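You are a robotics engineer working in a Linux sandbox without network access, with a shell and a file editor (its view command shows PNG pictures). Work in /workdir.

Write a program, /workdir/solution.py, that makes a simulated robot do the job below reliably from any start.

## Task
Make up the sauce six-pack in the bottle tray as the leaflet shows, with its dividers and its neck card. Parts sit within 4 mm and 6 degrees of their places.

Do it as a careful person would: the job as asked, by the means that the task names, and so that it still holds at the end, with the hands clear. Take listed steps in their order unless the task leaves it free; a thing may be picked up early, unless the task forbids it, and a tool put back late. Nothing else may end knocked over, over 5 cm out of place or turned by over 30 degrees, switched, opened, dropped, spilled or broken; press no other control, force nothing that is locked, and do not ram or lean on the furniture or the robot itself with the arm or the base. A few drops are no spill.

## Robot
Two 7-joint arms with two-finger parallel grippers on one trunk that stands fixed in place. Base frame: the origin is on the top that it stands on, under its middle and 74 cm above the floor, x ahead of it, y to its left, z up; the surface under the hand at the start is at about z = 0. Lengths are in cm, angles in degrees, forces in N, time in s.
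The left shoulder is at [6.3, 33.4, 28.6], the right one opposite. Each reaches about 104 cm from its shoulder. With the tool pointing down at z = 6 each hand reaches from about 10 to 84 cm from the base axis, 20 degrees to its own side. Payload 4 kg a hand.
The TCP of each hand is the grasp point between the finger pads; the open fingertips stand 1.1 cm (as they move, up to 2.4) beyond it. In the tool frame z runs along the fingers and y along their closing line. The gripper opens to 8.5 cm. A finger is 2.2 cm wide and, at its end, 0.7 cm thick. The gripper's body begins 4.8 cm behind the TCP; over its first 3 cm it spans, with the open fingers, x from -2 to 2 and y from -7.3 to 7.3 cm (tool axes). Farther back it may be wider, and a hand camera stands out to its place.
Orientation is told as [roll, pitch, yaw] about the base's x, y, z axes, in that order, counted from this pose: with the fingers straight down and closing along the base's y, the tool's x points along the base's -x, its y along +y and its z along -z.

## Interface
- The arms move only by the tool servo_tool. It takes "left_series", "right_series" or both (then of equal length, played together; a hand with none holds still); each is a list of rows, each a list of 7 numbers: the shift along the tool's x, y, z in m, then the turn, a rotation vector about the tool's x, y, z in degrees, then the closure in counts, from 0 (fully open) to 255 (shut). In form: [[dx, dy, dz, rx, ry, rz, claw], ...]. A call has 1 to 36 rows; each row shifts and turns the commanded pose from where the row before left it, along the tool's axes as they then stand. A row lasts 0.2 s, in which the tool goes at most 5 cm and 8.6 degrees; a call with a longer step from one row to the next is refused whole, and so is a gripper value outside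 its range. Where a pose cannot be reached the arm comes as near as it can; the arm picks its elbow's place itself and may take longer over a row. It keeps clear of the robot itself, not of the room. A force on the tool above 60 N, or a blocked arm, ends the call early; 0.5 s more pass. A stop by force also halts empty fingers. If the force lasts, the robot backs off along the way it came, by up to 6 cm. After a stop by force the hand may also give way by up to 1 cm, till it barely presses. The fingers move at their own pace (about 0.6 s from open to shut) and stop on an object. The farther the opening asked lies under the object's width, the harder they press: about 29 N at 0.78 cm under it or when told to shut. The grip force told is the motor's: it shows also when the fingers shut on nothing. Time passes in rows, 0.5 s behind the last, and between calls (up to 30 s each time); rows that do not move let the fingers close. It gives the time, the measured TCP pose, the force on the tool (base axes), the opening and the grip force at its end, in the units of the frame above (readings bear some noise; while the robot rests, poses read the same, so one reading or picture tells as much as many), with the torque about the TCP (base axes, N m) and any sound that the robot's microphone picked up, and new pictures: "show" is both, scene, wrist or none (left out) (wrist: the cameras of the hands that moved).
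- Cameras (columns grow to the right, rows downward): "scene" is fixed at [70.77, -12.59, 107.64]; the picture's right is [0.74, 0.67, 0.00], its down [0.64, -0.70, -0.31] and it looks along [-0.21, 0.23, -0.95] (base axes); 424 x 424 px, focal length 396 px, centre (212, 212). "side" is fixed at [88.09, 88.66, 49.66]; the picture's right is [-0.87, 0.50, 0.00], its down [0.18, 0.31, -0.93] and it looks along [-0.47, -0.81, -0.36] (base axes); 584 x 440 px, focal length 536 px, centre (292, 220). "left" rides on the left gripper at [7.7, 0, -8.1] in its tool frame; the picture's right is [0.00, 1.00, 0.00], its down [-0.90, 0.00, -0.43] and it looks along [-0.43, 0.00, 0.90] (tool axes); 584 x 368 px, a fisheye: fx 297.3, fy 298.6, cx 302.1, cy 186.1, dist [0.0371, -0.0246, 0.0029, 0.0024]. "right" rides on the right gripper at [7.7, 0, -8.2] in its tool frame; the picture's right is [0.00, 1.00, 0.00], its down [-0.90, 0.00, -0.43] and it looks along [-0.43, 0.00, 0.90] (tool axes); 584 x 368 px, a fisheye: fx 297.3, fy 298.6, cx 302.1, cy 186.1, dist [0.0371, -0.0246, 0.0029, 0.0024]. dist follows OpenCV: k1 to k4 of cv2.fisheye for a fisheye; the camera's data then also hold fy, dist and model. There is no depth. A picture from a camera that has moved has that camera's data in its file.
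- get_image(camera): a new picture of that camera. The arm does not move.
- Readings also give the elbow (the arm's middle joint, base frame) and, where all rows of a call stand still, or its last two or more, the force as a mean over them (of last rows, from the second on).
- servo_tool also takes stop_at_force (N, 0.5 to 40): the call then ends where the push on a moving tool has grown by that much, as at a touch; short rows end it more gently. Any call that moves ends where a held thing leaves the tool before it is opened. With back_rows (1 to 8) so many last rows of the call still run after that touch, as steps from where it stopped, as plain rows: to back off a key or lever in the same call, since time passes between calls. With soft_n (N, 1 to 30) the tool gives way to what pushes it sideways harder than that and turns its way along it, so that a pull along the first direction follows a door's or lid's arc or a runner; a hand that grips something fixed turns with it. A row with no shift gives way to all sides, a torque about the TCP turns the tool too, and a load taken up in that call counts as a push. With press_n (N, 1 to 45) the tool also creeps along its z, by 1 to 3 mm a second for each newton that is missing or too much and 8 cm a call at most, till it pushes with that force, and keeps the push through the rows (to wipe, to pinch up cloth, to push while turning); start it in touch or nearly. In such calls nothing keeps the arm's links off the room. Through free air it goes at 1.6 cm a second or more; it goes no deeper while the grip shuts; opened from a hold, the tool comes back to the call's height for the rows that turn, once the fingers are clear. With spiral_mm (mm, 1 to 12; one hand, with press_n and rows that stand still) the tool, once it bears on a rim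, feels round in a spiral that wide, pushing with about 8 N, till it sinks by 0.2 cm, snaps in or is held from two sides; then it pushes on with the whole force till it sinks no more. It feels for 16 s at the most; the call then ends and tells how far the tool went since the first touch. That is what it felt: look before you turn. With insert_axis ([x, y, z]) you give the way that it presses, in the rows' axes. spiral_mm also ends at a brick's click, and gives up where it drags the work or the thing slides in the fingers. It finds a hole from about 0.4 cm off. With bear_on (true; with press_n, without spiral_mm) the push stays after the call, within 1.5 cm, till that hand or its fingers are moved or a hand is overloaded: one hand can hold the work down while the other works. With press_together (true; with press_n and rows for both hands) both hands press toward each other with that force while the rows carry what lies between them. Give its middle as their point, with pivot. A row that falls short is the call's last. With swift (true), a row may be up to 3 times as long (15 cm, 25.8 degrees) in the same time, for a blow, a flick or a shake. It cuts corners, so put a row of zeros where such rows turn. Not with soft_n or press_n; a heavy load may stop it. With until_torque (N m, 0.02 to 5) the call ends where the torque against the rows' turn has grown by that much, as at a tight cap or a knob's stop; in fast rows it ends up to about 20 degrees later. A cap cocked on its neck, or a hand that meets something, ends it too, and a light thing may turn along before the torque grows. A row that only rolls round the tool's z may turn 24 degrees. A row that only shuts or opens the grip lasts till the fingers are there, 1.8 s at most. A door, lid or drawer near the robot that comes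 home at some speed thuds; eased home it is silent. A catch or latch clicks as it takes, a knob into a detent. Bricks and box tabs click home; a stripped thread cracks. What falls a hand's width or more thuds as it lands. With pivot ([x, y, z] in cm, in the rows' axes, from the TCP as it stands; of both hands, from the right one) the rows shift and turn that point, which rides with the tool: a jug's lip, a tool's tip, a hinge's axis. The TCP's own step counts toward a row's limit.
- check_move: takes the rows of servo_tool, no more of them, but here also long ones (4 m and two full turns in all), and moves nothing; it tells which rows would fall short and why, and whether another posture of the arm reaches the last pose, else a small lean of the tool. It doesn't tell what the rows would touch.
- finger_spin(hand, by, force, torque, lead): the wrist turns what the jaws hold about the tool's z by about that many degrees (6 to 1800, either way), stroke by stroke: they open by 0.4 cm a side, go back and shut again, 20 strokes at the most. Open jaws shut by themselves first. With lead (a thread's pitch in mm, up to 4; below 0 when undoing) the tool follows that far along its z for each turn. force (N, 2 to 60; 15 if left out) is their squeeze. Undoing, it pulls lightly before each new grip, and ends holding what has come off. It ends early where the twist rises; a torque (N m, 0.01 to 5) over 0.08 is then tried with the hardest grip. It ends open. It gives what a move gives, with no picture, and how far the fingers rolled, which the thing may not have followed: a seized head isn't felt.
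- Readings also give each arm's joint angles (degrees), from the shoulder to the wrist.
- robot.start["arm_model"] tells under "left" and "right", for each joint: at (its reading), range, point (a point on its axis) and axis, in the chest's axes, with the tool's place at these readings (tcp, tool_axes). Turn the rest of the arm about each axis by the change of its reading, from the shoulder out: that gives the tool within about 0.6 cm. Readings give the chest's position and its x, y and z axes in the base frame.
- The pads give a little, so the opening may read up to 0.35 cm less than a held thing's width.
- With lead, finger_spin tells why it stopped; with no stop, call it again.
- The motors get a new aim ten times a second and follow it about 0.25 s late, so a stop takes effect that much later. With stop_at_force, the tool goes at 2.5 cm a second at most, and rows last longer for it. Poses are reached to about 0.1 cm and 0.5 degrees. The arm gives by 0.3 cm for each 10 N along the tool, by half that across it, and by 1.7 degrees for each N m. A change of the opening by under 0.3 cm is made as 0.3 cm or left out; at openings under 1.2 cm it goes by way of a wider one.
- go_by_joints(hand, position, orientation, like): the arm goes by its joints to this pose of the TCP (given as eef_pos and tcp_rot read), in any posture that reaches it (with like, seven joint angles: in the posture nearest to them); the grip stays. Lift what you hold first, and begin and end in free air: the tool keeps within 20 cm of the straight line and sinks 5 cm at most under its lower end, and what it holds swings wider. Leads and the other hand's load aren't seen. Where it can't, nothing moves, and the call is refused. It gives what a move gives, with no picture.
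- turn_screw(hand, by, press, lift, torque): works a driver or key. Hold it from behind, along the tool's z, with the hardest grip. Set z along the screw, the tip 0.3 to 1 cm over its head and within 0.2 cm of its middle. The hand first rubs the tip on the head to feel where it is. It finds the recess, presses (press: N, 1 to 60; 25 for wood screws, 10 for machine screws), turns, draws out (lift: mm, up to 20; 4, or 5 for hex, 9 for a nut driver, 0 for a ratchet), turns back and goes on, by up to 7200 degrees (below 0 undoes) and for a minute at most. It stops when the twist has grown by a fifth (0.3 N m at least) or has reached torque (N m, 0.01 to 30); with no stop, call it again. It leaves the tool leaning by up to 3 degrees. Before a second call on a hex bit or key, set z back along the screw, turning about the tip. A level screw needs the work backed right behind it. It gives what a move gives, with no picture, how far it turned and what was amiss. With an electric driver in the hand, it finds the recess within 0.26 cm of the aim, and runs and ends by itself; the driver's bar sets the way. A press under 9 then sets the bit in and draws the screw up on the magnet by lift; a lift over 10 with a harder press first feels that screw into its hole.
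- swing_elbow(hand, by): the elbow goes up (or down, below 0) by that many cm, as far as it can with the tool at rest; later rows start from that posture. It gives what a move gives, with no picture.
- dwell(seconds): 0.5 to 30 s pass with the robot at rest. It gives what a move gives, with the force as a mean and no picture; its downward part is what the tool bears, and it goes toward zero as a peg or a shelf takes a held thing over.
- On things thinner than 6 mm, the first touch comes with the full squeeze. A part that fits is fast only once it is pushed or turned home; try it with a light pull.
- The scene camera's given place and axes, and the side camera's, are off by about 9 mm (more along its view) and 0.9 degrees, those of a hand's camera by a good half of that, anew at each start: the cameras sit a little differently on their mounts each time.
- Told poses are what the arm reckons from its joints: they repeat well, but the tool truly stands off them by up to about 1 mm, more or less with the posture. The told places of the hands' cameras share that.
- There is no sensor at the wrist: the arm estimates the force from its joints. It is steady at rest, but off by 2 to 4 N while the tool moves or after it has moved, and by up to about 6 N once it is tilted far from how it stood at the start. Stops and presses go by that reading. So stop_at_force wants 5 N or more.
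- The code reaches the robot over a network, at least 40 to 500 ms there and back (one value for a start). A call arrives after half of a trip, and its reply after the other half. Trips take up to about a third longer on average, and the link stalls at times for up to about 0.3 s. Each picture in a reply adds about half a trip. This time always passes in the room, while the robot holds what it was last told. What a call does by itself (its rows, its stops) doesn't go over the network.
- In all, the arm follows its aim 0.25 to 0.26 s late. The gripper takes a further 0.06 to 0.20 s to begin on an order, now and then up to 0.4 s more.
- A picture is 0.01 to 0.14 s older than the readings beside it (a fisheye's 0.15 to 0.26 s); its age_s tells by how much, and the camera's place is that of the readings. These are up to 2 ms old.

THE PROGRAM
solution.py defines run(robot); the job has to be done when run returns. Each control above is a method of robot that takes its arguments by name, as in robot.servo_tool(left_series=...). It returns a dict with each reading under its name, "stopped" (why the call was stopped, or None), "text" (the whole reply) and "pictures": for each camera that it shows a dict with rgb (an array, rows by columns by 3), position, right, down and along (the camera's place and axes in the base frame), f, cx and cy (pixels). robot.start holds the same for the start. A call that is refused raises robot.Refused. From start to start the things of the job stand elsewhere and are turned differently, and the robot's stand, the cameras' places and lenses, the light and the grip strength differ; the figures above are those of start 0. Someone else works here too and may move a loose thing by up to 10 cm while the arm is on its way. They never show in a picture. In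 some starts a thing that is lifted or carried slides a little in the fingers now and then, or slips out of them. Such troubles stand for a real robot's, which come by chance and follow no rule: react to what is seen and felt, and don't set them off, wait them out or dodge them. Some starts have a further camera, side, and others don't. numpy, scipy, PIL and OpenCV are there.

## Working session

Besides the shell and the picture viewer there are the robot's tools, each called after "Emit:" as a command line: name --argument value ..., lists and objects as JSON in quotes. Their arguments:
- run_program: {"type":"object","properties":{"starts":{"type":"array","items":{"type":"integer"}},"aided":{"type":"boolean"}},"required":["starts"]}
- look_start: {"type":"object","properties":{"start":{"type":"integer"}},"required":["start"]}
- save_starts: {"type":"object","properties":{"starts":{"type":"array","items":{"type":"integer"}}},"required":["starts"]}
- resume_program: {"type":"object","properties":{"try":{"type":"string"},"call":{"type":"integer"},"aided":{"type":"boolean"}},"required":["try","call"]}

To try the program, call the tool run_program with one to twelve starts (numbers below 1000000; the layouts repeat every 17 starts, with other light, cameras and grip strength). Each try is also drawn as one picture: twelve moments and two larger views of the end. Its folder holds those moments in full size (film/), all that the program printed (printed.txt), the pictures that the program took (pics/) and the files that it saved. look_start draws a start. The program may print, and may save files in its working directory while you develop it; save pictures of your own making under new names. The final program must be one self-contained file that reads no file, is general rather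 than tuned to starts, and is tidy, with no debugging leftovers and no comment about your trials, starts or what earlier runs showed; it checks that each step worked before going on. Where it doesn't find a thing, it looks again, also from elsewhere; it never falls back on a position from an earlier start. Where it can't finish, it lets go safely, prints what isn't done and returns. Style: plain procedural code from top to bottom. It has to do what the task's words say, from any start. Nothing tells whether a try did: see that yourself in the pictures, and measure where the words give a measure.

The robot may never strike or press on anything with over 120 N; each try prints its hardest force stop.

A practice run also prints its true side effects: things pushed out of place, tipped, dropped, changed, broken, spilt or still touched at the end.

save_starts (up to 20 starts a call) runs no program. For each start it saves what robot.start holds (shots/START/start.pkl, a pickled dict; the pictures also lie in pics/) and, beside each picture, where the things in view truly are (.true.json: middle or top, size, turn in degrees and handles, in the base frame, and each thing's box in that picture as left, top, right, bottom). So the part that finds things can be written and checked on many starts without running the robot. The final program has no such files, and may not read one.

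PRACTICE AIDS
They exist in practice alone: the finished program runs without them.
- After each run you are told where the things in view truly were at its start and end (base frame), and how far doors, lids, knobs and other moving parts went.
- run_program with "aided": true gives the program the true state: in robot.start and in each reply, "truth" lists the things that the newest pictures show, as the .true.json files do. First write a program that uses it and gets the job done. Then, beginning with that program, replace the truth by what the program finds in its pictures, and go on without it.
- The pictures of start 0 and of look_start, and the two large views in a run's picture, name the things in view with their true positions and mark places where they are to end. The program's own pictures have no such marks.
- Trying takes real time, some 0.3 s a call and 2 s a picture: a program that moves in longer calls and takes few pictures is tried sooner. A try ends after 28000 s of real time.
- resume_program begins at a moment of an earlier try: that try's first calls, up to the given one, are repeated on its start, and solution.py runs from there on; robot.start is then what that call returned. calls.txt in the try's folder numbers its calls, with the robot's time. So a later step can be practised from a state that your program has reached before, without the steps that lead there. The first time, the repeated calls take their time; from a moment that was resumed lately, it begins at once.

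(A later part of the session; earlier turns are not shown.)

```bash
cd /workdir && cat src/30_vision.py
```

```text
# ---------------------------------------------------------------- pictures

DARK, TABLE, BROWN, PALE, GREEN, RED, YELLOW = range(7)
OWN_COLOURS = {"tray": (BROWN, RED), "rack": (BROWN,), "long": (PALE,), "short": (PALE,), "card": (PALE,),
               "leaflet": (PALE,), "green": (GREEN,), "red": (RED,), "yellow": (YELLOW,)}
OTHER_COLOURS = {"tray": (), "rack": (), "long": (BROWN,), "short": (BROWN,), "card": (BROWN,), "leaflet": (),
                 "green": (PALE,), "red": (PALE,), "yellow": (PALE, BROWN)}


def colour_labels(rgb):
    hue, saturation, value = cv2.split(cv2.cvtColor(cv2.GaussianBlur(rgb, (0, 0), 0.6), cv2.COLOR_RGB2HSV))
    hue = (hue + 60) % 360 - 60
    table = (hue > 175) & (hue < 260) & (saturation > 0.3) & (value > 0.1)
    return np.select(
        [table, (value < 0.08) | ((value < 0.26) & (saturation < 0.5)), saturation < 0.35,
         (hue < 17) | (hue > 260), hue > 68, (hue > 33) & (saturation > 0.76 - 0.012 * (hue - 35)), saturation > 0.46],
        [TABLE, DARK, PALE, RED, GREEN, YELLOW, BROWN], PALE).astype(np.uint8)


def make_view(picture, mount, robot):
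    """A picture with its colour labels. mount corrects its camera's told pose; robot are balls round the arms."""
    told = np.eye(4)
    told[:3, :3] = Rotation.from_matrix(np.array([picture[k] for k in ("right", "down", "along")]).T).as_matrix()
    told[:3, 3] = picture["position"]
    rgb = np.asarray(picture["rgb"], np.float32) / 255
    labels = colour_labels(rgb)
    view = {"told": told, "mount": mount, "robot": robot, "rgb": rgb, "labels": labels, "layers": {},
            "plain": labels == TABLE, "depth": np.full(labels.shape, np.inf, np.float32),
            "focal": np.array([picture["f"], picture.get("fy", picture["f"])]),
            "centre": np.array([picture["cx"], picture["cy"]]),
            "fisheye": picture["dist"] if picture.get("model") == "fisheye" else None}
    flat = (np.moveaxis(np.indices(labels.shape)[::-1], 0, -1) - view["centre"]) / view["focal"]
    out = norm(flat)[..., None] + 1e-9
    angles = np.linspace(0, 1.5, 300)
    angle = np.interp(out, lens(view, angles), angles)
    view["rays"] = np.concatenate([flat / out * np.sin(angle), np.cos(angle)], -1).astype(np.float32)
    return view


def lens(view, angle):
    """How far from the picture's centre, in focal lengths, a ray at an angle to its axis shows."""
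    if view["fisheye"] is None:
        return np.tan(angle)
    return angle * np.polyval([*view["fisheye"][::-1], 1], angle ** 2)


def camera_pose(view):
    return view["told"] @ nudge(view["mount"])


def pixels(view, local):
    """Where points in the camera's frame show in its picture."""
    flat, depth = local[..., :2], local[..., 2:]
    out = norm(flat)[..., None] + 1e-9
    return view["centre"] + view["focal"] * flat / out * lens(view, np.minimum(np.arctan2(out, depth), 1.5))


def project(view, points):
    return pixels(view, carry(inv(camera_pose(view)), points))


def sample(image, spots):
    """The values of an image at spots, and zero outside it."""
    height, width = image.shape
    u, v = np.moveaxis(np.rint(np.clip(spots, -1, 1e4)).astype(int), -1, 0)
    inside = (u >= 0) & (u < width) & (v >= 0) & (v < height)
    return np.where(inside, image[v * inside, u * inside], image.dtype.type(0))


def grown(mask, size):
    return cv2.dilate(mask.astype(np.uint8), np.ones((size, size), np.uint8)) > 0


# ---------------------------------------------------------------- what the known things explain

def depth_of(view, thing):
    """The distance from the camera to a thing at each pixel, infinite beside it."""
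    eye = (inv(thing["pose"]) @ camera_pose(view)).astype(np.float32)
    key = thing["kind"], eye.tobytes()
    if key not in view["layers"]:
        origin, rays = eye[:3, 3], view["rays"].reshape(-1, 3)
        depth = np.full(len(rays), np.inf, np.float32)
        for corners, faces in faces_of(thing["kind"]):
            toward = ((corners.mean(0) - origin) @ eye[:3, :3]).astype(np.float32)
            near = np.flatnonzero(toward @ toward - (rays @ toward) ** 2 < norm(corners - corners.mean(0)).max() ** 2)
            slope = rays[near] @ (faces[:, :3] @ eye[:3, :3]).T + 1e-9
            reach = -(faces[:, :3] @ origin + faces[:, 3]) / slope
            enter, leave = np.where(slope < 0, reach, 0).max(1), np.where(slope > 0, reach, np.inf).min(1)
            if thing["kind"] in HOLES:
                hits = origin + enter[:, None] * (rays[near] @ eye[:3, :3].T)
                leave[norm(hits[:, None] - HOLE_CENTRES).min(1) < 1.55] = 0
            depth[near] = np.minimum(depth[near], np.where(enter < leave, enter, np.inf))
        view["layers"][key] = depth.reshape(view["labels"].shape).astype(np.float16)
    return view["layers"][key]


def in_scene(view, things, table_edge):
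    """A view that knows the depth of some things, and which of its pixels are plainly theirs or the table's.

    Its clues are the labels of the explained and of the unexplained pixels, without fringes, robot and floor.
    """
    labels = view["labels"]
    table = labels == TABLE
    depth, shown = np.full(labels.shape, np.inf, np.float32), np.zeros_like(labels)
    for thing in things:
        layer = depth_of(view, thing).astype(np.float32)
        shown[layer < depth] = sum(1 << c for c in (OWN_COLOURS[thing["kind"]][0], *OTHER_COLOURS[thing["kind"]]))
        depth = np.minimum(depth, layer)
    telling = cv2.fillPoly(np.zeros_like(labels), [project(view, table_edge).astype(np.int32)], 1)
    for *centre, radius in view["robot"]:
        ring = centre + 0.8 * radius * np.array(list(itertools.product((-1, 0, 1), repeat=3)))
        if carry(inv(camera_pose(view)), ring)[:, 2].min() > 0:
            cv2.fillConvexPoly(telling, cv2.convexHull(project(view, ring).astype(np.int32)), 0)
    plain = table.copy()
    for label in range(BROWN, YELLOW + 1):
        plain |= (labels == label) & grown(shown >> label & 1, 5)
    mute = (labels == DARK) | ((labels == PALE) & (telling == 0))
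    plain &= ~mute
    strange = grown(~grown(plain | mute, 3), 3)
    clues = labels * (plain & ~grown(strange | mute, 4)), labels * strange
    return {**view, "depth": np.where(table, np.inf, depth), "plain": plain, "clues": clues}


def evidence(views, thing):
    """The areas of a thing, in square cm over all views, that show its colours and that show what is behind it."""
    kind = thing["kind"]
    harmless = (DARK, *OWN_COLOURS[kind], *(OTHER_COLOURS[kind] if kind in COLOURS else ()))
    support = against = 0.0
    for view in views:
        plain, strange = view["clues"]
        depth = depth_of(view, thing).astype(np.float32)
        front = depth < view["depth"]
        size = np.where(front, depth, 0) / view["focal"][0]
        inner = cv2.distanceTransform(front.astype(np.uint8), cv2.DIST_L2, 3) * size > 0.35
        support += np.sum(size[np.isin(strange, OWN_COLOURS[kind])] ** 2)
        against += np.sum(size[inner & ~np.isin(plain, harmless)] ** 2)
    return float(support), float(against)


# ---------------------------------------------------------------- outlines

def outline(view, kind, T):
    """Points along a thing's silhouette and a step outward from each, both in the thing's frame."""
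    eye = carry(inv(T), camera_pose(view)[:3, 3])
    pieces, holes = SHAPES[kind], HOLES.get(kind, [])
    sight = np.concatenate(pieces) - eye
    sight = (sight / norm(sight)[:, None]).mean(0)
    axes = np.linalg.svd(sight[None])[2][1:]

    def flatten(points):
        return (points - eye) @ axes.T / np.maximum((points - eye) @ sight, 1e-3)[:, None]

    hulls = [p[cv2.convexHull(1e3 * flatten(p).astype(np.float32), returnPoints=False)[:, 0]] for p in pieces + holes]
    sides = [np.roll(flatten(hull), -1, 0) - flatten(hull) for hull in hulls]
    normals = [side[:, ::-1] * (1, -1) / (norm(side)[:, None] + 1e-12) for side in sides]
    spacing = 1.5 if kind in DIVIDER_HALF else 3.0
    points, outward = [], []
    for i, hull in enumerate(hulls):
        along = np.roll(hull, -1, 0) - hull
        ends = np.r_[0, np.cumsum(norm(np.cross(along, hull - eye)) / norm(hull - eye) ** 2 * view["focal"][0])]
        marks = np.arange(spacing / 2, ends[-1], spacing)
        edge = np.searchsorted(ends, marks) - 1
        p = hull[edge] + along[edge] * ((marks - ends[edge]) / np.diff(ends)[edge])[:, None]
        across = np.cross(along[edge], p - eye)
        across *= (np.sign(np.sum(across * (normals[i][edge] @ axes), 1)) / (norm(across) + 1e-12))[:, None]
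        free = np.ones(len(p), bool)
        for k in range(i >= len(pieces), len(pieces)):
            if k != i:
                free &= ((flatten(p)[:, None] - flatten(hulls[k])) * normals[k]).sum(2).max(1) > 0.004
        points.append(p[free])
        outward.append(across[free] * (1 if i < len(pieces) else -1))
    return np.concatenate(points), np.concatenate(outward)


EDGE_BLOOM = 0.2


def find_edges(view, kind, spots, normals, reach):
    """How far along its normal each spot is from the nearest edge of such a thing, in pixels.

    It is infinite where the background shows that the edge is missing, and NaN where the picture doesn't tell.
    """
    steps = np.arange(-reach - 4, reach + 3)
    lines = spots[:, None] + normals[:, None] * steps[:, None]
    labels = sample(view["labels"], lines)
    own = np.isin(labels, OWN_COLOURS[kind])
    beyond = sample(view["plain"], lines) & ~own
    missing = beyond[:, reach + 2]
    if kind in COLOURS:
        own |= (labels == PALE) & np.roll(labels == TABLE, -3, 1)
    if kind in DIVIDER_HALF:
        own |= (labels == BROWN) & ~beyond
    own, beyond = (sliding_window_view(a, 7, 1) for a in (own, beyond))
    edge = (own[..., :4].sum(2) > (kind == "card") * 3) & np.all(beyond[..., 3:] == (False, False, True, True), 2)
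    offsets = steps[4:-2][np.argmin(np.where(edge, np.abs(steps[4:-2]), 1e3), 1)] + 0.0
    for _ in range(2):
        grid = spots[:, None] + normals[:, None] * (offsets[:, None] + np.linspace(-2, 2, 9))[..., None]
        profile = cv2.remap(view["rgb"], grid.astype(np.float32), None, cv2.INTER_LINEAR)
        inner, outer = profile[:, 0], profile[:, -1]
        other = outer - inner * (np.sum(outer * inner, 1) / (np.sum(inner * inner, 1) + 1e-6))[:, None]
        share = np.sum(profile * other[:, None], 2) / (np.sum(other * other, 1) + 1e-6)[:, None]
        offsets = offsets + 2.25 - 0.5 * np.clip(share, 0, 1).sum(1)
    return np.where(edge.any(1), offsets - EDGE_BLOOM, np.where(missing, np.inf, np.nan))


def sightings(view, thing, reach):
    """Compare a thing's silhouette with a picture.

    Returns the misses in pixels, and how they change with a nudge of the thing and of the camera.
    """
    points, outward = outline(view, thing["kind"], thing["pose"])
    into = inv(camera_pose(view)) @ thing["pose"]
    local, outward_local = carry(into, points), outward @ into[:3, :3].T
    spots = pixels(view, local)
    seen = (local[:, 2] > 1) & (norm(local) < sample(view["depth"], spots) + 0.5)
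    if thing["kind"] in COLOURS:
        seen &= points[:, 2] > BOTTLE_SHOULDER  # The glass below mirrors what is around it.
    if not seen.any():
        return np.zeros(0), np.zeros((0, 6)), np.zeros((0, 6))
    points, local, spots, outward_local = points[seen], local[seen], spots[seen], outward_local[seen]
    tangent = pixels(view, local + 1e-3 * np.cross(outward_local, local) / norm(local)[:, None]) - spots
    normals = tangent[:, ::-1] * (1, -1) / (norm(tangent)[:, None] + 1e-12)
    gain = np.sum((pixels(view, local + 1e-3 * outward_local) - spots) * normals, 1) / 1e-3
    misses = find_edges(view, thing["kind"], spots, normals * np.sign(gain)[:, None], reach)
    pull = outward_local * np.abs(gain)[:, None]
    own_pull = pull @ into[:3, :3]
    return (misses, np.c_[own_pull, np.radians(np.cross(points, own_pull))],
            -np.c_[pull, np.radians(np.cross(local, pull))])


def doubt(*spreads, about=np.eye(4)):
    """The ways in which a pose may be off: shifts and turns of the frame about, as nudges of the thing."""
    return np.array([twist(about @ nudge(1e-3 * row) @ inv(about)) * 1e3 for row in np.diag(spreads)]).T


MOUNT_DOUBT = np.array([0.5, 0.5, 1.0, 0.6, 0.6, 0.6])
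POSTURE_DOUBT = doubt(0.04, 0.04, 0.04, 0.05, 0.05, 0.05)


def fit(views, things, doubts, reaches=(8, 4, 2), mounts=()):
    """Nudge things, and the given camera mounts, until the silhouettes lie on the pictures' edges."""
    state = np.concatenate([np.zeros(6 * len(things)), *[m / MOUNT_DOUBT for m in mounts], np.zeros(6 * len(views))])
    blocks = np.arange(len(state)).reshape(-1, 6)
    poses = [thing["pose"] for thing in things]
    for reach in reaches:
        rows, misses = [], []
        for (v, view), (t, thing) in itertools.product(enumerate(views), enumerate(things)):
            miss, by_thing, by_camera = sightings(view, thing, reach)
            row = np.zeros((len(miss), len(state)))
            row[:, blocks[t]], row[:, blocks[v - len(views)]] = by_thing @ doubts[t], by_camera @ POSTURE_DOUBT
            for m, mount in enumerate(mounts):
                if mount is view["mount"]:
                    row[:, blocks[len(things) + m]] = by_camera * MOUNT_DOUBT
            rows.append(row[np.isfinite(miss)])
            misses.append(miss[np.isfinite(miss)])
        rows, misses = np.concatenate(rows), np.concatenate(misses)
        state[6 * (len(things) + len(mounts)):] = 0
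        left = misses
        for scale in np.array([2, 1, 0.6, 0.4, 0.4]) * reach:
            weighted = rows.T / (1 + (left / scale) ** 2) ** 2 / (0.5 + 0.2 * reach) ** 2
            step = np.linalg.solve(weighted @ rows + np.eye(len(state)), weighted @ misses - state)
            left = misses - rows @ step
        state += step
        for t, thing in enumerate(things):
            thing["pose"] = poses[t] @ nudge(doubts[t] @ state[blocks[t]])
        for m, mount in enumerate(mounts):
            mount[:] = state[blocks[len(things) + m]] * MOUNT_DOUBT


def agreement(views, thing):
    """How many points of a thing's outline lie on edges, and their share of those that can be judged."""
    misses = np.concatenate([sightings(view, thing, 8)[0] for view in views])
    count = np.sum(np.abs(misses) < 1.8)
    return count, count / (np.sum(~np.isnan(misses)) + 3)


# ---------------------------------------------------------------- searching

CELL = 0.7
ROOM = ((-25, -75, 0), (100, 90, 28))


@functools.lru_cache(None)
def probes(kind):
    """Points in a thing and points in the air beside its edges, from its middle."""
    corners = np.concatenate(SHAPES[kind])
    points = np.random.default_rng(0).uniform(corners.min(0) - 3, corners.max(0) + 3, (30000, 3))
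    faces = [np.unique(ConvexHull(piece).equations.round(4), axis=0) for piece in SHAPES[kind]]
    outside = np.array([np.sort(points @ f[:, :3].T + f[:, 3], 1)[:, -2:] for f in faces])
    gap = outside[..., 1].min(0)
    body = gap < 0
    halo = points[(gap > 1.4) & np.any((outside[..., 1] < 2.4) & (outside[..., 0] > -0.4), 0)][:80]
    if kind in HOLES:
        body &= norm(points[:, None] - HOLE_CENTRES).min(1) > 1.8
        halo = np.r_[halo, np.repeat(HOLE_CENTRES, 8, 0)]
    return points[body][:80] - middle_of(kind), halo - middle_of(kind)


def tally(views, low, high, cell=CELL):
    """For the cells of a box: in how many pictures each colour shows there, explained and unexplained."""
    cells = np.stack(np.meshgrid(*[np.arange(a, b, cell) for a, b in zip(low, high)], indexing="ij"), -1)
    counts = np.zeros((2, YELLOW + 1, *cells.shape[:3]), np.uint8)
    for view in views:
        local = carry(inv(camera_pose(view)), cells)
        spots = pixels(view, local)
        in_sight = norm(local) < sample(view["depth"], spots) + cell
        for count, labels in zip(counts, view["clues"]):
            labels = sample(labels, spots) * in_sight
            for label in range(TABLE, YELLOW + 1):
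                count[label] += labels == label
    return {"cells": cells, "cell": cell, "plain": counts[0], "strange": counts[1]}


def hopes(space, kind):
    """For each cell: how much it looks filled by a thing of a kind, and how much it looks empty."""
    own = list(OWN_COLOURS[kind])
    through = space["plain"].sum(0, np.float32) - space["plain"][own].sum(0)
    seen = through + space["strange"].sum(0) + 0.5
    return (space["strange"][own].sum(0) - 2 * through) / seen, np.minimum((2.5 * through + 0.25) / seen, 1)


def mean_over(space, values, middles, attitudes, points):
    """The mean of the cells' values under the points of a thing, for rows of its middles and attitudes."""
    spots = middles[:, None] + points @ np.swapaxes(attitudes, -1, -2) - space["cells"][0, 0, 0]
    i, j, k = np.moveaxis(np.clip(np.rint(spots / space["cell"]).astype(int), 0, np.array(values.shape) - 1), -1, 0)
    above = spots[..., 2] > -0.7
    return np.sum(values[i, j, k] * above, 1) / np.maximum(above.sum(1), 1)


def distinct(kind, found, count):
    """The best of some (score, middle, attitude), no two at one spot, as scores and poses."""
    best = []
    for score, middle, attitude in sorted(found, key=lambda entry: -entry[0]):
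        if len(best) < count and all(norm(middle - carry(pose, middle_of(kind))) > 4 for _, pose in best):
            pose = frame(*(middle - attitude @ middle_of(kind)))
            pose[:3, :3] = attitude
            best.append((float(score), pose))
    return best


def search(space, kind, rests, count, allowed=True):
    """Where a thing best explains the colours seen, in one of some resting poses shifted over the table."""
    filled, empty = hopes(space, kind)
    body, halo = probes(kind)
    found = []
    for rest in rests:
        attitude, height = rest[:3, :3], carry(rest, middle_of(kind))[2]
        pivot = attitude @ body[np.argmin(norm(body))]
        layer = int((height + pivot[2]) / space["cell"] + 0.5)
        middles = space["cells"][:, :, layer][(filled[:, :, layer] > 0.1) & allowed] - pivot
        middles[:, 2] = height
        middles = middles[np.argsort(-mean_over(space, filled, middles, attitude, body[:12]))[:1500]]
        scores = mean_over(space, filled, middles, attitude, body) * mean_over(space, empty, middles, attitude, halo)
        found += [(scores[i], middles[i], attitude) for i in np.argsort(-scores)[:200 * (count - 1) + 1]]
    return distinct(kind, found, count)


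def search_freely(space, kind, seed):
    """The same for any pose: a swarm of guesses closes in on the best one."""
    filled, empty = hopes(space, kind)
    body, halo = probes(kind)
    random = np.random.default_rng(seed)
    likely = space["cells"][uniform_filter(filled, 3) > 0.3]
    if not len(likely):
        return []
    middles, attitudes = random.choice(likely, 8000), Rotation.random(8000, seed).as_matrix()
    for spread in np.geomspace(1.5, 0.12, 14):
        sunk = np.minimum((middles[:, 2:] + attitudes[:, 2] @ body.T).min(1), 0)
        scores = sunk + mean_over(space, filled, middles, attitudes, body)
        scores = np.maximum(scores, 0) * mean_over(space, empty, middles, attitudes, halo)
        best = np.argsort(-scores)[:60]
        found = [(scores[best[0]], middles[best[0]], attitudes[best[0]])]
        steps = random.normal(0, spread, (1200, 6)) * (np.arange(1200) % 20 > 0)[:, None]
        middles = np.repeat(middles[best], 20, 0) + steps[:, :3]
        attitudes = Rotation.from_rotvec(0.2 * steps[:, 3:]).as_matrix() @ np.repeat(attitudes[best], 20, 0)
    return distinct(kind, found, 1)


def table_edge_in(views):
    """Points round the edge of the table."""
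    spots = np.stack(np.meshgrid(*[np.arange(a, b, CELL) for a, b in zip(ROOM[0], (*ROOM[1][:2], CELL))]), -1)[:, :, 0]
    labels = np.array([sample(view["labels"], project(view, spots)) for view in views])
    bare = grown(~grown((labels == TABLE).sum(0) <= 0.4 * (labels != DARK).sum(0), 9), 9)
    if not bare.any():
        raise Trouble("the table is not to be seen")
    corners = cv2.convexHull(spots[bare][:, :2].astype(np.float32))[:, 0]
    edge = np.concatenate([np.linspace(a, b, int(norm(b - a) / 3) + 1, endpoint=False)
                           for a, b in zip(corners, np.roll(corners, -1, 0))])
    return np.c_[edge, np.zeros(len(edge))]


def inside_edge(table_edge, points):
    """How far points are inside the table's edge."""
    faces = ConvexHull(table_edge[:, :2]).equations
    return -(points[..., :2] @ faces[:, :2].T + faces[:, 2]).max(-1)
```

```bash
cd /workdir && cat src/40_plan.py
```

```text
# ---------------------------------------------------------------- obstacles

def solids_of(thing):
    """The room that a thing takes up."""
    kind, T = thing["kind"], thing["pose"]
    if thing["lost"]:
        height, radius = (27, 35) if kind == "leaflet" else (14, 15)
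        return [solid(upright(T, 0), (0, 0), (0, 0), (0, height), radius)]
    if kind in COLOURS:
        return [solid(T, (0, 0), (0, 0), (0, 8.6), BOTTLE_RADIUS), solid(T, (0, 0), (0, 0), (0, BOTTLE_HEIGHT), CAP_RADIUS)]
    if kind in DIVIDER_HALF:
        half = DIVIDER_HALF[kind]
        return [solid(T, (-half, half), (-0.15, 0.15), (0, DIVIDER_HEIGHT))]
    if kind == "card":
        x, y, z = NECK_CARD
        return [solid(T, (-x, x), (-y, y), (0, 0.3)), solid(T, (-5, 5), (-0.15, 0.15), (0, z))]
    if kind == "tray":
        x, y, z = TRAY
        walls = [solid(T, (-x, x), sorted((s * y, s * (y - 0.3))), (0, z)) for s in (-1, 1)]
        walls += [solid(T, sorted((s * x, s * (x - 0.3))), (-y, y), (0, z)) for s in (-1, 1)]
        x, y, z = TRAY_FRAME
        return walls + [solid(T, (-x, x), (-y, y), (0, z))]
    if kind == "rack":
        x, y, z = RACK
        return [solid(T, (-x, x), (-y, y), (0, z))]
    return [solid(T @ LEAFLET_BOARD, (-22, 22), (-0.7, 3), (-1, 31.3)), solid(T, (-22, 22), (-1, 10.5), (0, 13)),
            solid(T, (-22, 22), (-10, 0), (0, 1))]


def solids_except(job, *left_out):
    return [s for thing in job["things"] if not any(thing is t for t in left_out) for s in solids_of(thing)]


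def outline_points(kind):
    """Points over the outside of a part, in its frame."""
    if kind in COLOURS:
        return np.array([(r * np.cos(a), r * np.sin(a), z) for a in np.radians(range(0, 360, 45))
                         for r, z in ((BOTTLE_RADIUS, 0), (BOTTLE_RADIUS, 3.8), (BOTTLE_RADIUS, 7.7), (CAP_RADIUS, BOTTLE_HEIGHT))])
    if kind == "card":
        x, y, _ = NECK_CARD
        return np.array([(a, b, 0) for a in np.linspace(-x, x, 8) for b in np.linspace(-y, y, 5)])
    half = DIVIDER_HALF[kind]
    return np.array([(a, 0, z) for a in np.linspace(-half, half, 9) for z in (0, 2.9, DIVIDER_HEIGHT)])


# ---------------------------------------------------------------- grips

LIFT = 7.5
LEANS = (0, -10, 10, -20, 20, -30, 30, -40, 40, -48, 48)


def stands(part):
    return lean_of(part["pose"]) < 12


def grip_at(spot, lean, widths, cost, beyond=0.9, roll=0):
    """A tool pose in the frame of a part, with the part's width there and the openings that take and free it."""
    return {"tool": frame(*spot, roll=roll) @ frame(pitch=lean) @ DOWN @ frame(z=-beyond), "cost": cost,
            **dict(zip(("width", "around", "release"), widths))}


@functools.lru_cache(None)
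def usual_grips(kind):
    """The grips from above by which a part goes into the tray. The hand may lean along its pads."""
    if kind in COLOURS:
        return [grip_at((0, 0, 11.95), lean, (2.6, 5.0, 3.5), 0) for lean in LEANS]
    if kind == "card":
        return [grip_at((x, 0, NECK_CARD[2] - 0.7), lean, (0.3, 3.0, 1.2), 0.3 * abs(x), 1.2)
                for lean in LEANS for x in (0, -2.4, 2.4)]
    return [grip_at((x, 0, DIVIDER_HEIGHT - 1.1), lean, (0.3, 2.6, 1.5), 0.3 * abs(x))
            for lean in LEANS for x in ((0, -4.8, 4.8) if kind == "long" else (-2.2, 2.2))]


@functools.lru_cache(None)
def rescue_grips(kind):
    """The grips for a part that has fallen over."""
    plate, sides = (0.3, 2.0, 2.0), (-1, 1)
    if kind in COLOURS:
        holds = [(5.8, (4.6, 7.0, 6.5), 0), (5.8, (4.6, 5.4, 5.4), 2), (2.5, (4.6, 5.6, 5.6), 3),
                 (12.0, (2.6, 3.4, 3.4), 20)]
        grips = [grip_at((0, 0, height), s * lean, widths, cost)
                 for height, widths, cost in holds for lean in (25, 45, 55, 70, 90, 115) for s in sides]
    elif kind == "card":
        grips = [grip_at((x, -s * (NECK_CARD[1] - 0.2), 0.15), lean, plate, 1, 0.9, 90 * s)
                 for x in (-PITCH / 2, PITCH / 2) for s in sides for lean in (0, -30, 30)]
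    else:
        body = DIVIDER_HALF[kind] - 0.9
        grips = [grip_at((x, 0, DIVIDER_HEIGHT / 2), 0, (DIVIDER_HEIGHT, around, around), cost, beyond, 90 * s)
                 for x in (0, 1.6 - body, body - 1.6) for s in sides
                 for around, beyond, cost in ((7.4, 0.9, 2), (7.2, 1.75, 3), (6.4, 1.75, 5))]
        grips += [grip_at((s * (body - 0.6), 0, z), s * lean, plate, 1)
                  for s in sides for z, lean in ((4.4, 65), (4.4, 90), (1.6, 90), (1.6, 125))]
        grips += [grip_at((x, 0, 0.8), lean, plate, 1) for x in (2 - body, body - 2) for lean in (150, 180, 210)]
    own = solids_of({"kind": kind, "pose": frame(), "lost": False})
    balls = [placed_balls(grip["tool"][None], hand_balls(grip["around"]))[0] for grip in grips]
    return [grip for grip, b in zip(grips, balls) if np.all(distance_to(own, b[:, :3], table=False) > b[:, 3])]


def grips_for(part):
    kind = part["kind"]
    if stands(part):
        return usual_grips(kind)
    return rescue_grips(kind) + (usual_grips(kind) if kind not in COLOURS or lean_of(part["pose"]) < 45 else [])


def likenesses(kind, T):
    """The turns that leave a part at a pose looking the same. A fallen bottle's first one has y level."""
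    if kind not in COLOURS:
        return [frame(), frame(yaw=180)]
    first, step = (0, 30) if lean_of(T) < 1 else (np.degrees(np.arctan2(T[2, 1], T[2, 0])), 15)
    return [frame(yaw=first + yaw) for yaw in range(0, 360, step)]


def options(job, hand, part, T, grips, opening, height=LIFT, other=None):
    """Ways to reach a part at the pose T, each with the joint angles from which the hand goes in."""
    other = rest_posture(job, other_hand(hand)) if other is None else other
    found = []
    for width, wide in sorted({(grip["width"], grip[opening]) for grip in grips}):
        room = surroundings(job, hand, wide, solids_except(job, part), other=other)
        pairs = [(grip, turn) for turn in likenesses(part["kind"], T) for grip in grips
                 if (grip["width"], grip[opening]) == (width, wide)]
        goals = np.array([T @ turn @ grip["tool"] for grip, turn in pairs])
        shut = np.flatnonzero(ball_room(room["solids"], placed_balls(goals, hand_balls(width))) > 0)
        tilt = 180 - lean_of(goals)
        awkward = (tilt / 28) ** 2 + 0.25 * (tilt > 3) + 4 * np.abs(goals[:, 2, 1])
        q, index, cost = strokes(room, goals[shut], height)
        found += [{"hand": hand, "q": angles, "grip": pairs[i][0], "turn": pairs[i][1], "cost": c + awkward[i]}
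                  for angles, i, c in zip(q, shut[index], cost)]
    return found


def grips_in(ways):
    return list({id(way["grip"]): way["grip"] for way in ways}.values())


def pairings(job, part, place, takes, puts):
    """Transfers made of a way to take a part and a way to put it with the same grip, best first."""
    plans = []
    for grip in grips_in(puts):
        firsts, seconds = ([way for way in ways if way["grip"] is grip] for ways in (takes, puts))
        if not firsts:
            continue
        hand = firsts[0]["hand"]
        q, r = (np.array([way["q"] for way in ways]) for ways in (firsts, seconds))
        cost = np.add.outer(*[[way["cost"] for way in ways] for ways in (firsts, seconds)]) + grip["cost"]
        cost += 0.15 * travel(joints(job, hand), q)[:, None] + 0.4 * travel(q[:, None], r) + (hand != job["busy"])
        for i in np.argsort(cost.min(1))[:3]:
            plans.append({"part": part, "hand": hand, "grip": grip, "place": place, "cost": cost[i].min(),
                          "take": firsts[i], "put": seconds[cost[i].argmin()], "onward": None})
    return sorted(plans, key=lambda plan: plan["cost"])


def burden(plan):
    """The points of a held part in the tool frame, and the direction there that has to stay upright."""
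    into = inv(plan["grip"]["tool"])
    level = stands(plan["part"]) and lean_of(plan["place"]) < 1
    return {"load": carry(into, outline_points(plan["part"]["kind"])), "keep": into[:3, 2] if level else None}


def cheapest(plans):
    return min(filter(None, plans), key=lambda plan: plan["cost"], default=None)


def first_passable(job, plans):
    """The best of some plans that has a free way from its part to its place."""
    for plan in sorted(plans, key=lambda plan: plan["cost"])[:6]:
        hand, held = plan["hand"], burden(plan)
        room = surroundings(job, hand, plan["grip"]["width"], solids_except(job, plan["part"]), held["load"],
                            rest_posture(job, other_hand(hand)))
        if route(room, plan["take"]["q"], plan["put"]["q"], held["keep"]):
            return plan
    return None


def ways_to_take(job, part):
    return {hand: options(job, hand, part, part["pose"], grips_for(part), "around") for hand in HANDS}


def plan_direct(job, part, takes, place):
    """A transfer by one arm."""
    plans = []
    for hand in HANDS:
        puts = options(job, hand, part, place, grips_in(takes[hand]), "release")
        plans += pairings(job, part, place, takes[hand], puts)
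    return first_passable(job, plans)


def plan_handover(job, part, takes, place):
    """A transfer in which one hand holds a fallen part out, so that the other can take it by its top."""
    spots = np.array(list(itertools.product((40, 30, 50, 60), (0, -15, 15, -30, 30), (13, 20, 30, 40))), float)
    spots = spots[distance_to(solids_except(job, part), spots, table=False) > 10]
    spots = spots[np.argsort(norm((spots - (40, 0, 0)) * (1, 1, 1.5)))]
    puts = {hand: options(job, hand, part, place, usual_grips(part["kind"]), "release") for hand in HANDS}
    givers = [hand for hand in HANDS if takes[hand] and puts[other_hand(hand)]]
    for spot, yaw, giver in itertools.product(spots[:30], (0, 40, -40), givers):
        taker = other_hand(giver)
        pose = frame(*spot, yaw, roll=45 if giver == "left" else -45)
        plans = pairings(job, part, pose, takes[giver], options(job, giver, part, pose, grips_in(takes[giver]), "around", 0))
        for plan in plans[:8:2]:
            catches = options(job, taker, part, pose, grips_in(puts[taker]), "around", other=plan["put"]["q"])
            onward = pairings(job, part, place, [way for way in catches if way["cost"] < 9], puts[taker])
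            if onward and first_passable(job, [plan]) and first_passable(job, onward):
                return {**plan, "onward": first_passable(job, onward)}
    return None


def free_spots(job, part):
    """Bare places on the table where a part can be set down, the handiest first."""
    spots = np.array([(x, y, 1.0) for x in range(0, 80, 5) for y in range(-60, 61, 5)])
    gaps = distance_to(solids_except(job, part) + job["fixed"], spots, table=False)
    good = (gaps > (7 if part["kind"] in COLOURS else 11)) & (inside_edge(job["edge"], spots) > 12)
    cost = norm(spots - centre_of(part)) + 0.5 * norm(spots - job["tray"]["pose"][:3, 3]) - 4 * np.minimum(gaps, 14)
    chosen = []
    for spot in spots[good][np.argsort(cost[good])]:
        if all(norm(spot - other) > 9 for other in chosen):
            chosen.append(spot)
    return [frame(x, y, 0, yaw_of(job["tray"]["pose"])) for x, y, _ in chosen[:10]]


def lying(kind, yaw):
    """The pose of a bottle or divider that lies on the table with its middle over the origin."""
    attitude = frame(z=BOTTLE_RADIUS, pitch=-90) if kind in COLOURS else frame(z=0.15, roll=90)
    return frame(yaw=yaw) @ attitude @ frame(*-middle_of(kind))


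def detours_for(job, part, takes, place, detours):
    """Transfers to free spots from which a part gets on to its place."""
    kind, pose = part["kind"], part["pose"]
    spots = free_spots(job, part)
    rests = [(spot, 0) for spot in spots if kind not in DIVIDER_HALF or stands(part)]
    if detours > 1 and kind != "card" and not stands(part):
        rests += [(spot @ lying(kind, yaw), int(kind in COLOURS)) for spot in spots[:5] for yaw in (0, 90, 180, 270)]
    for rest, further in rests:
        plan = plan_direct(job, part, takes, rest)
        part["pose"] = rest
        rest_of_way = plan and plan_for(job, part, place, further)
        part["pose"] = pose
        if rest_of_way:
            yield {**plan, "cost": plan["cost"] + rest_of_way["cost"] + 2}


def plan_for(job, part, place, detours=2):
    """The next transfer on a part's way to a place: straight there, by both hands or by way of a free spot."""
    takes = ways_to_take(job, part)
    if not any(takes.values()):
        return None
    plan = plan_direct(job, part, takes, place)
    if not plan and part["kind"] not in COLOURS and not stands(part):
        plan = plan_handover(job, part, takes, place)
    if detours and (not plan or plan["cost"] > 20):
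        plan = cheapest([plan, *itertools.islice(detours_for(job, part, takes, place, detours), 2 * detours - 1)])
    return plan


def plan_clearing(job, part):
    """A transfer that moves away a loose part which keeps the hands from another."""
    neighbours = [thing for thing in loose_parts(job) if thing is not part and thing["kind"] not in DIVIDER_HALF]
    for neighbour in sorted(neighbours, key=lambda thing: norm(centre_of(thing) - centre_of(part))):
        takes = ways_to_take(job, neighbour) if norm(centre_of(neighbour) - centre_of(part)) < 16 else None
        for spot in free_spots(job, neighbour) if takes else []:
            plan = norm(spot[:3, 3] - centre_of(part)) > 20 and plan_direct(job, neighbour, takes, spot)
            if plan:
                return plan
    return None


def places(job):
    return [(kind, job["tray"]["pose"] @ frame(*offset)) for kind, offset in STEPS]


def sits_at(thing, kind, place):
    off = inv(place) @ thing["pose"]
    square = lean_of(off) < 6 and (kind in COLOURS or abs(off[1, 0]) < 0.1)
    return thing["kind"] == kind and not thing["lost"] and norm(off[:3, 3]) < 0.55 and square


def open_steps(job):
    return [step for step in places(job) if not any(sits_at(thing, *step) for thing in job["things"])]


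def loose_parts(job):
    return [thing for thing in job["things"] if thing["kind"] not in ("tray", "rack", "leaflet")
            and not any(sits_at(thing, *step) for step in places(job))]


def plan_step(job, kind, place):
    """The next transfer toward a step of the leaflet. What has fallen on the tray or over comes first."""
    parts = [part for part in loose_parts(job) if part["kind"] == kind]
    on_tray = [part for part in parts if np.all(np.abs(carry(inv(job["tray"]["pose"]), centre_of(part))[:2]) < TRAY[:2])]
    fallen = [part for part in parts if not stands(part)]
    for group in [on_tray] if on_tray else [fallen, [part for part in parts if stands(part)]]:
        plan = cheapest(plan_for(job, part, place) for part in group)
        if plan:
            return plan
    for part in on_tray or parts:
        plan = plan_clearing(job, part)
        if plan:
            return plan
    for part in parts:
        part["lost"] = True
    raise Trouble(f"no arm can bring the {NAMES[kind]} to its place")


# ---------------------------------------------------------------- going and looking

CAMERA = frame(7.7, 0, -8.15)
CAMERA_SIGHT = frame(pitch=-16.5)[:3, 2]


def go(job, hand, q, solids, load=None, keep=None):
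    """Bring an arm to a posture through free air."""
    for _ in range(2):
        room = surroundings(job, hand, opening_of(job, hand), solids, load)
        way = route(room, joints(job, hand), q, keep)
        if way is None:
            raise Trouble(f"the {hand} arm finds no free way")
        stopped = follow(job, hand, way)
        if stopped != "another posture":
            break
    if stopped:
        raise Trouble(f"the {hand} arm did not arrive ({stopped})")


def make_way(job, hand):
    """Put the other arm to rest, so that this one can work."""
    other = other_hand(hand)
    rest = rest_posture(job, other)
    if np.abs(joints(job, other) - rest).max() > np.radians(15):
        go(job, other, rest, solids_except(job))
    job["busy"] = hand


def robot_balls(job, camera):
    """Balls round all of the robot that a camera may see."""
    balls = [(0, 0, 1.5, 7), (0, 0, 7, 7), *[(-0.22 * z, 0, 11 + z, 6) for z in range(0, 72, 6)]]
    for hand, arm in job["arms"].items():
        tool, points, _ = forward(arm, joints(job, hand)[None])
        fingers = [(0, s * (opening_of(job, hand) / 2 + 0.5), z, 1.6) for s in (-1, 1) for z in (1, -1, -3)]
        body = [(0, 0, -z, r) for z, r in ((3, 8), (12, 10), (22, 5), (31, 5.5))]
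        balls += [*[(*arm["point"][0, :2], z, 5.5) for z in (4, 11, 18)], *link_balls(points)[0],
                  *placed_balls(tool, np.array(fingers if hand == camera else body, float))[0]]
    return balls


def view_of(job, camera, picture):
    return make_view(picture, job["mounts"].setdefault(camera, np.zeros(6)), robot_balls(job, camera))


def look(job, camera):
    if camera in HANDS:
        time.sleep(PICTURE_AGE)
    return view_of(job, camera, job["robot"].get_image(camera=camera)["pictures"][camera])


def look_round(job, hand, target, distances, count, solids, leans=(0, 15, -15)):
    """Views of a target through a hand's camera, from as different sides as the arm reaches."""
    goals, costs = [], []
    for distance, yaw, lean in itertools.product(distances, range(0, 360, 30), leans):
        goals.append(frame(*target, yaw, lean) @ DOWN @ frame(*(-distance * CAMERA_SIGHT)) @ inv(CAMERA))
        costs.append(((lean - leans[0]) / 20) ** 2 + abs(distance - distances[0]) / 8)
    q, index, cost = strokes(surroundings(job, hand, opening_of(job, hand), solids), goals, 0, least=1.5)
    cost, sides = cost + np.array(costs)[index], np.array(goals)[index, :3, 0]
    views = []
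    for _ in range(count + 2 if len(q) else 0):
        i = np.argmin(cost + 0.5 * travel(joints(job, hand), q))
        cost += 3 * np.maximum(sides @ sides[i], 0) ** 2
        if route(surroundings(job, hand, opening_of(job, hand), solids), joints(job, hand), q[i]):
            go(job, hand, q[i], solids)
            views.append(look(job, hand))
        if len(views) == count:
            break
    return views


def look_aside(job, hand):
    """A view from beside the hand's place, where the faces of a divider under it show. The hand stays there."""
    solids = solids_except(job)
    room = surroundings(job, hand, opening_of(job, hand), solids)
    goals = np.array([raised(job["aim"][hand] @ frame(y=y), z) for z in (2, 6, 11) for y in (9, -9, 6, -6)])
    q, reached = track(room["arm"], np.tile(joints(job, hand), (len(goals), 1)), goals, 6)
    for posture in q[reached & (joint_room(room["arm"], q).min(1) > 0.05) & (clearance(room, q) > 1.5)]:
        if route(room, joints(job, hand), posture):
            go(job, hand, posture, solids)
            return [look(job, hand)]
    return []
```

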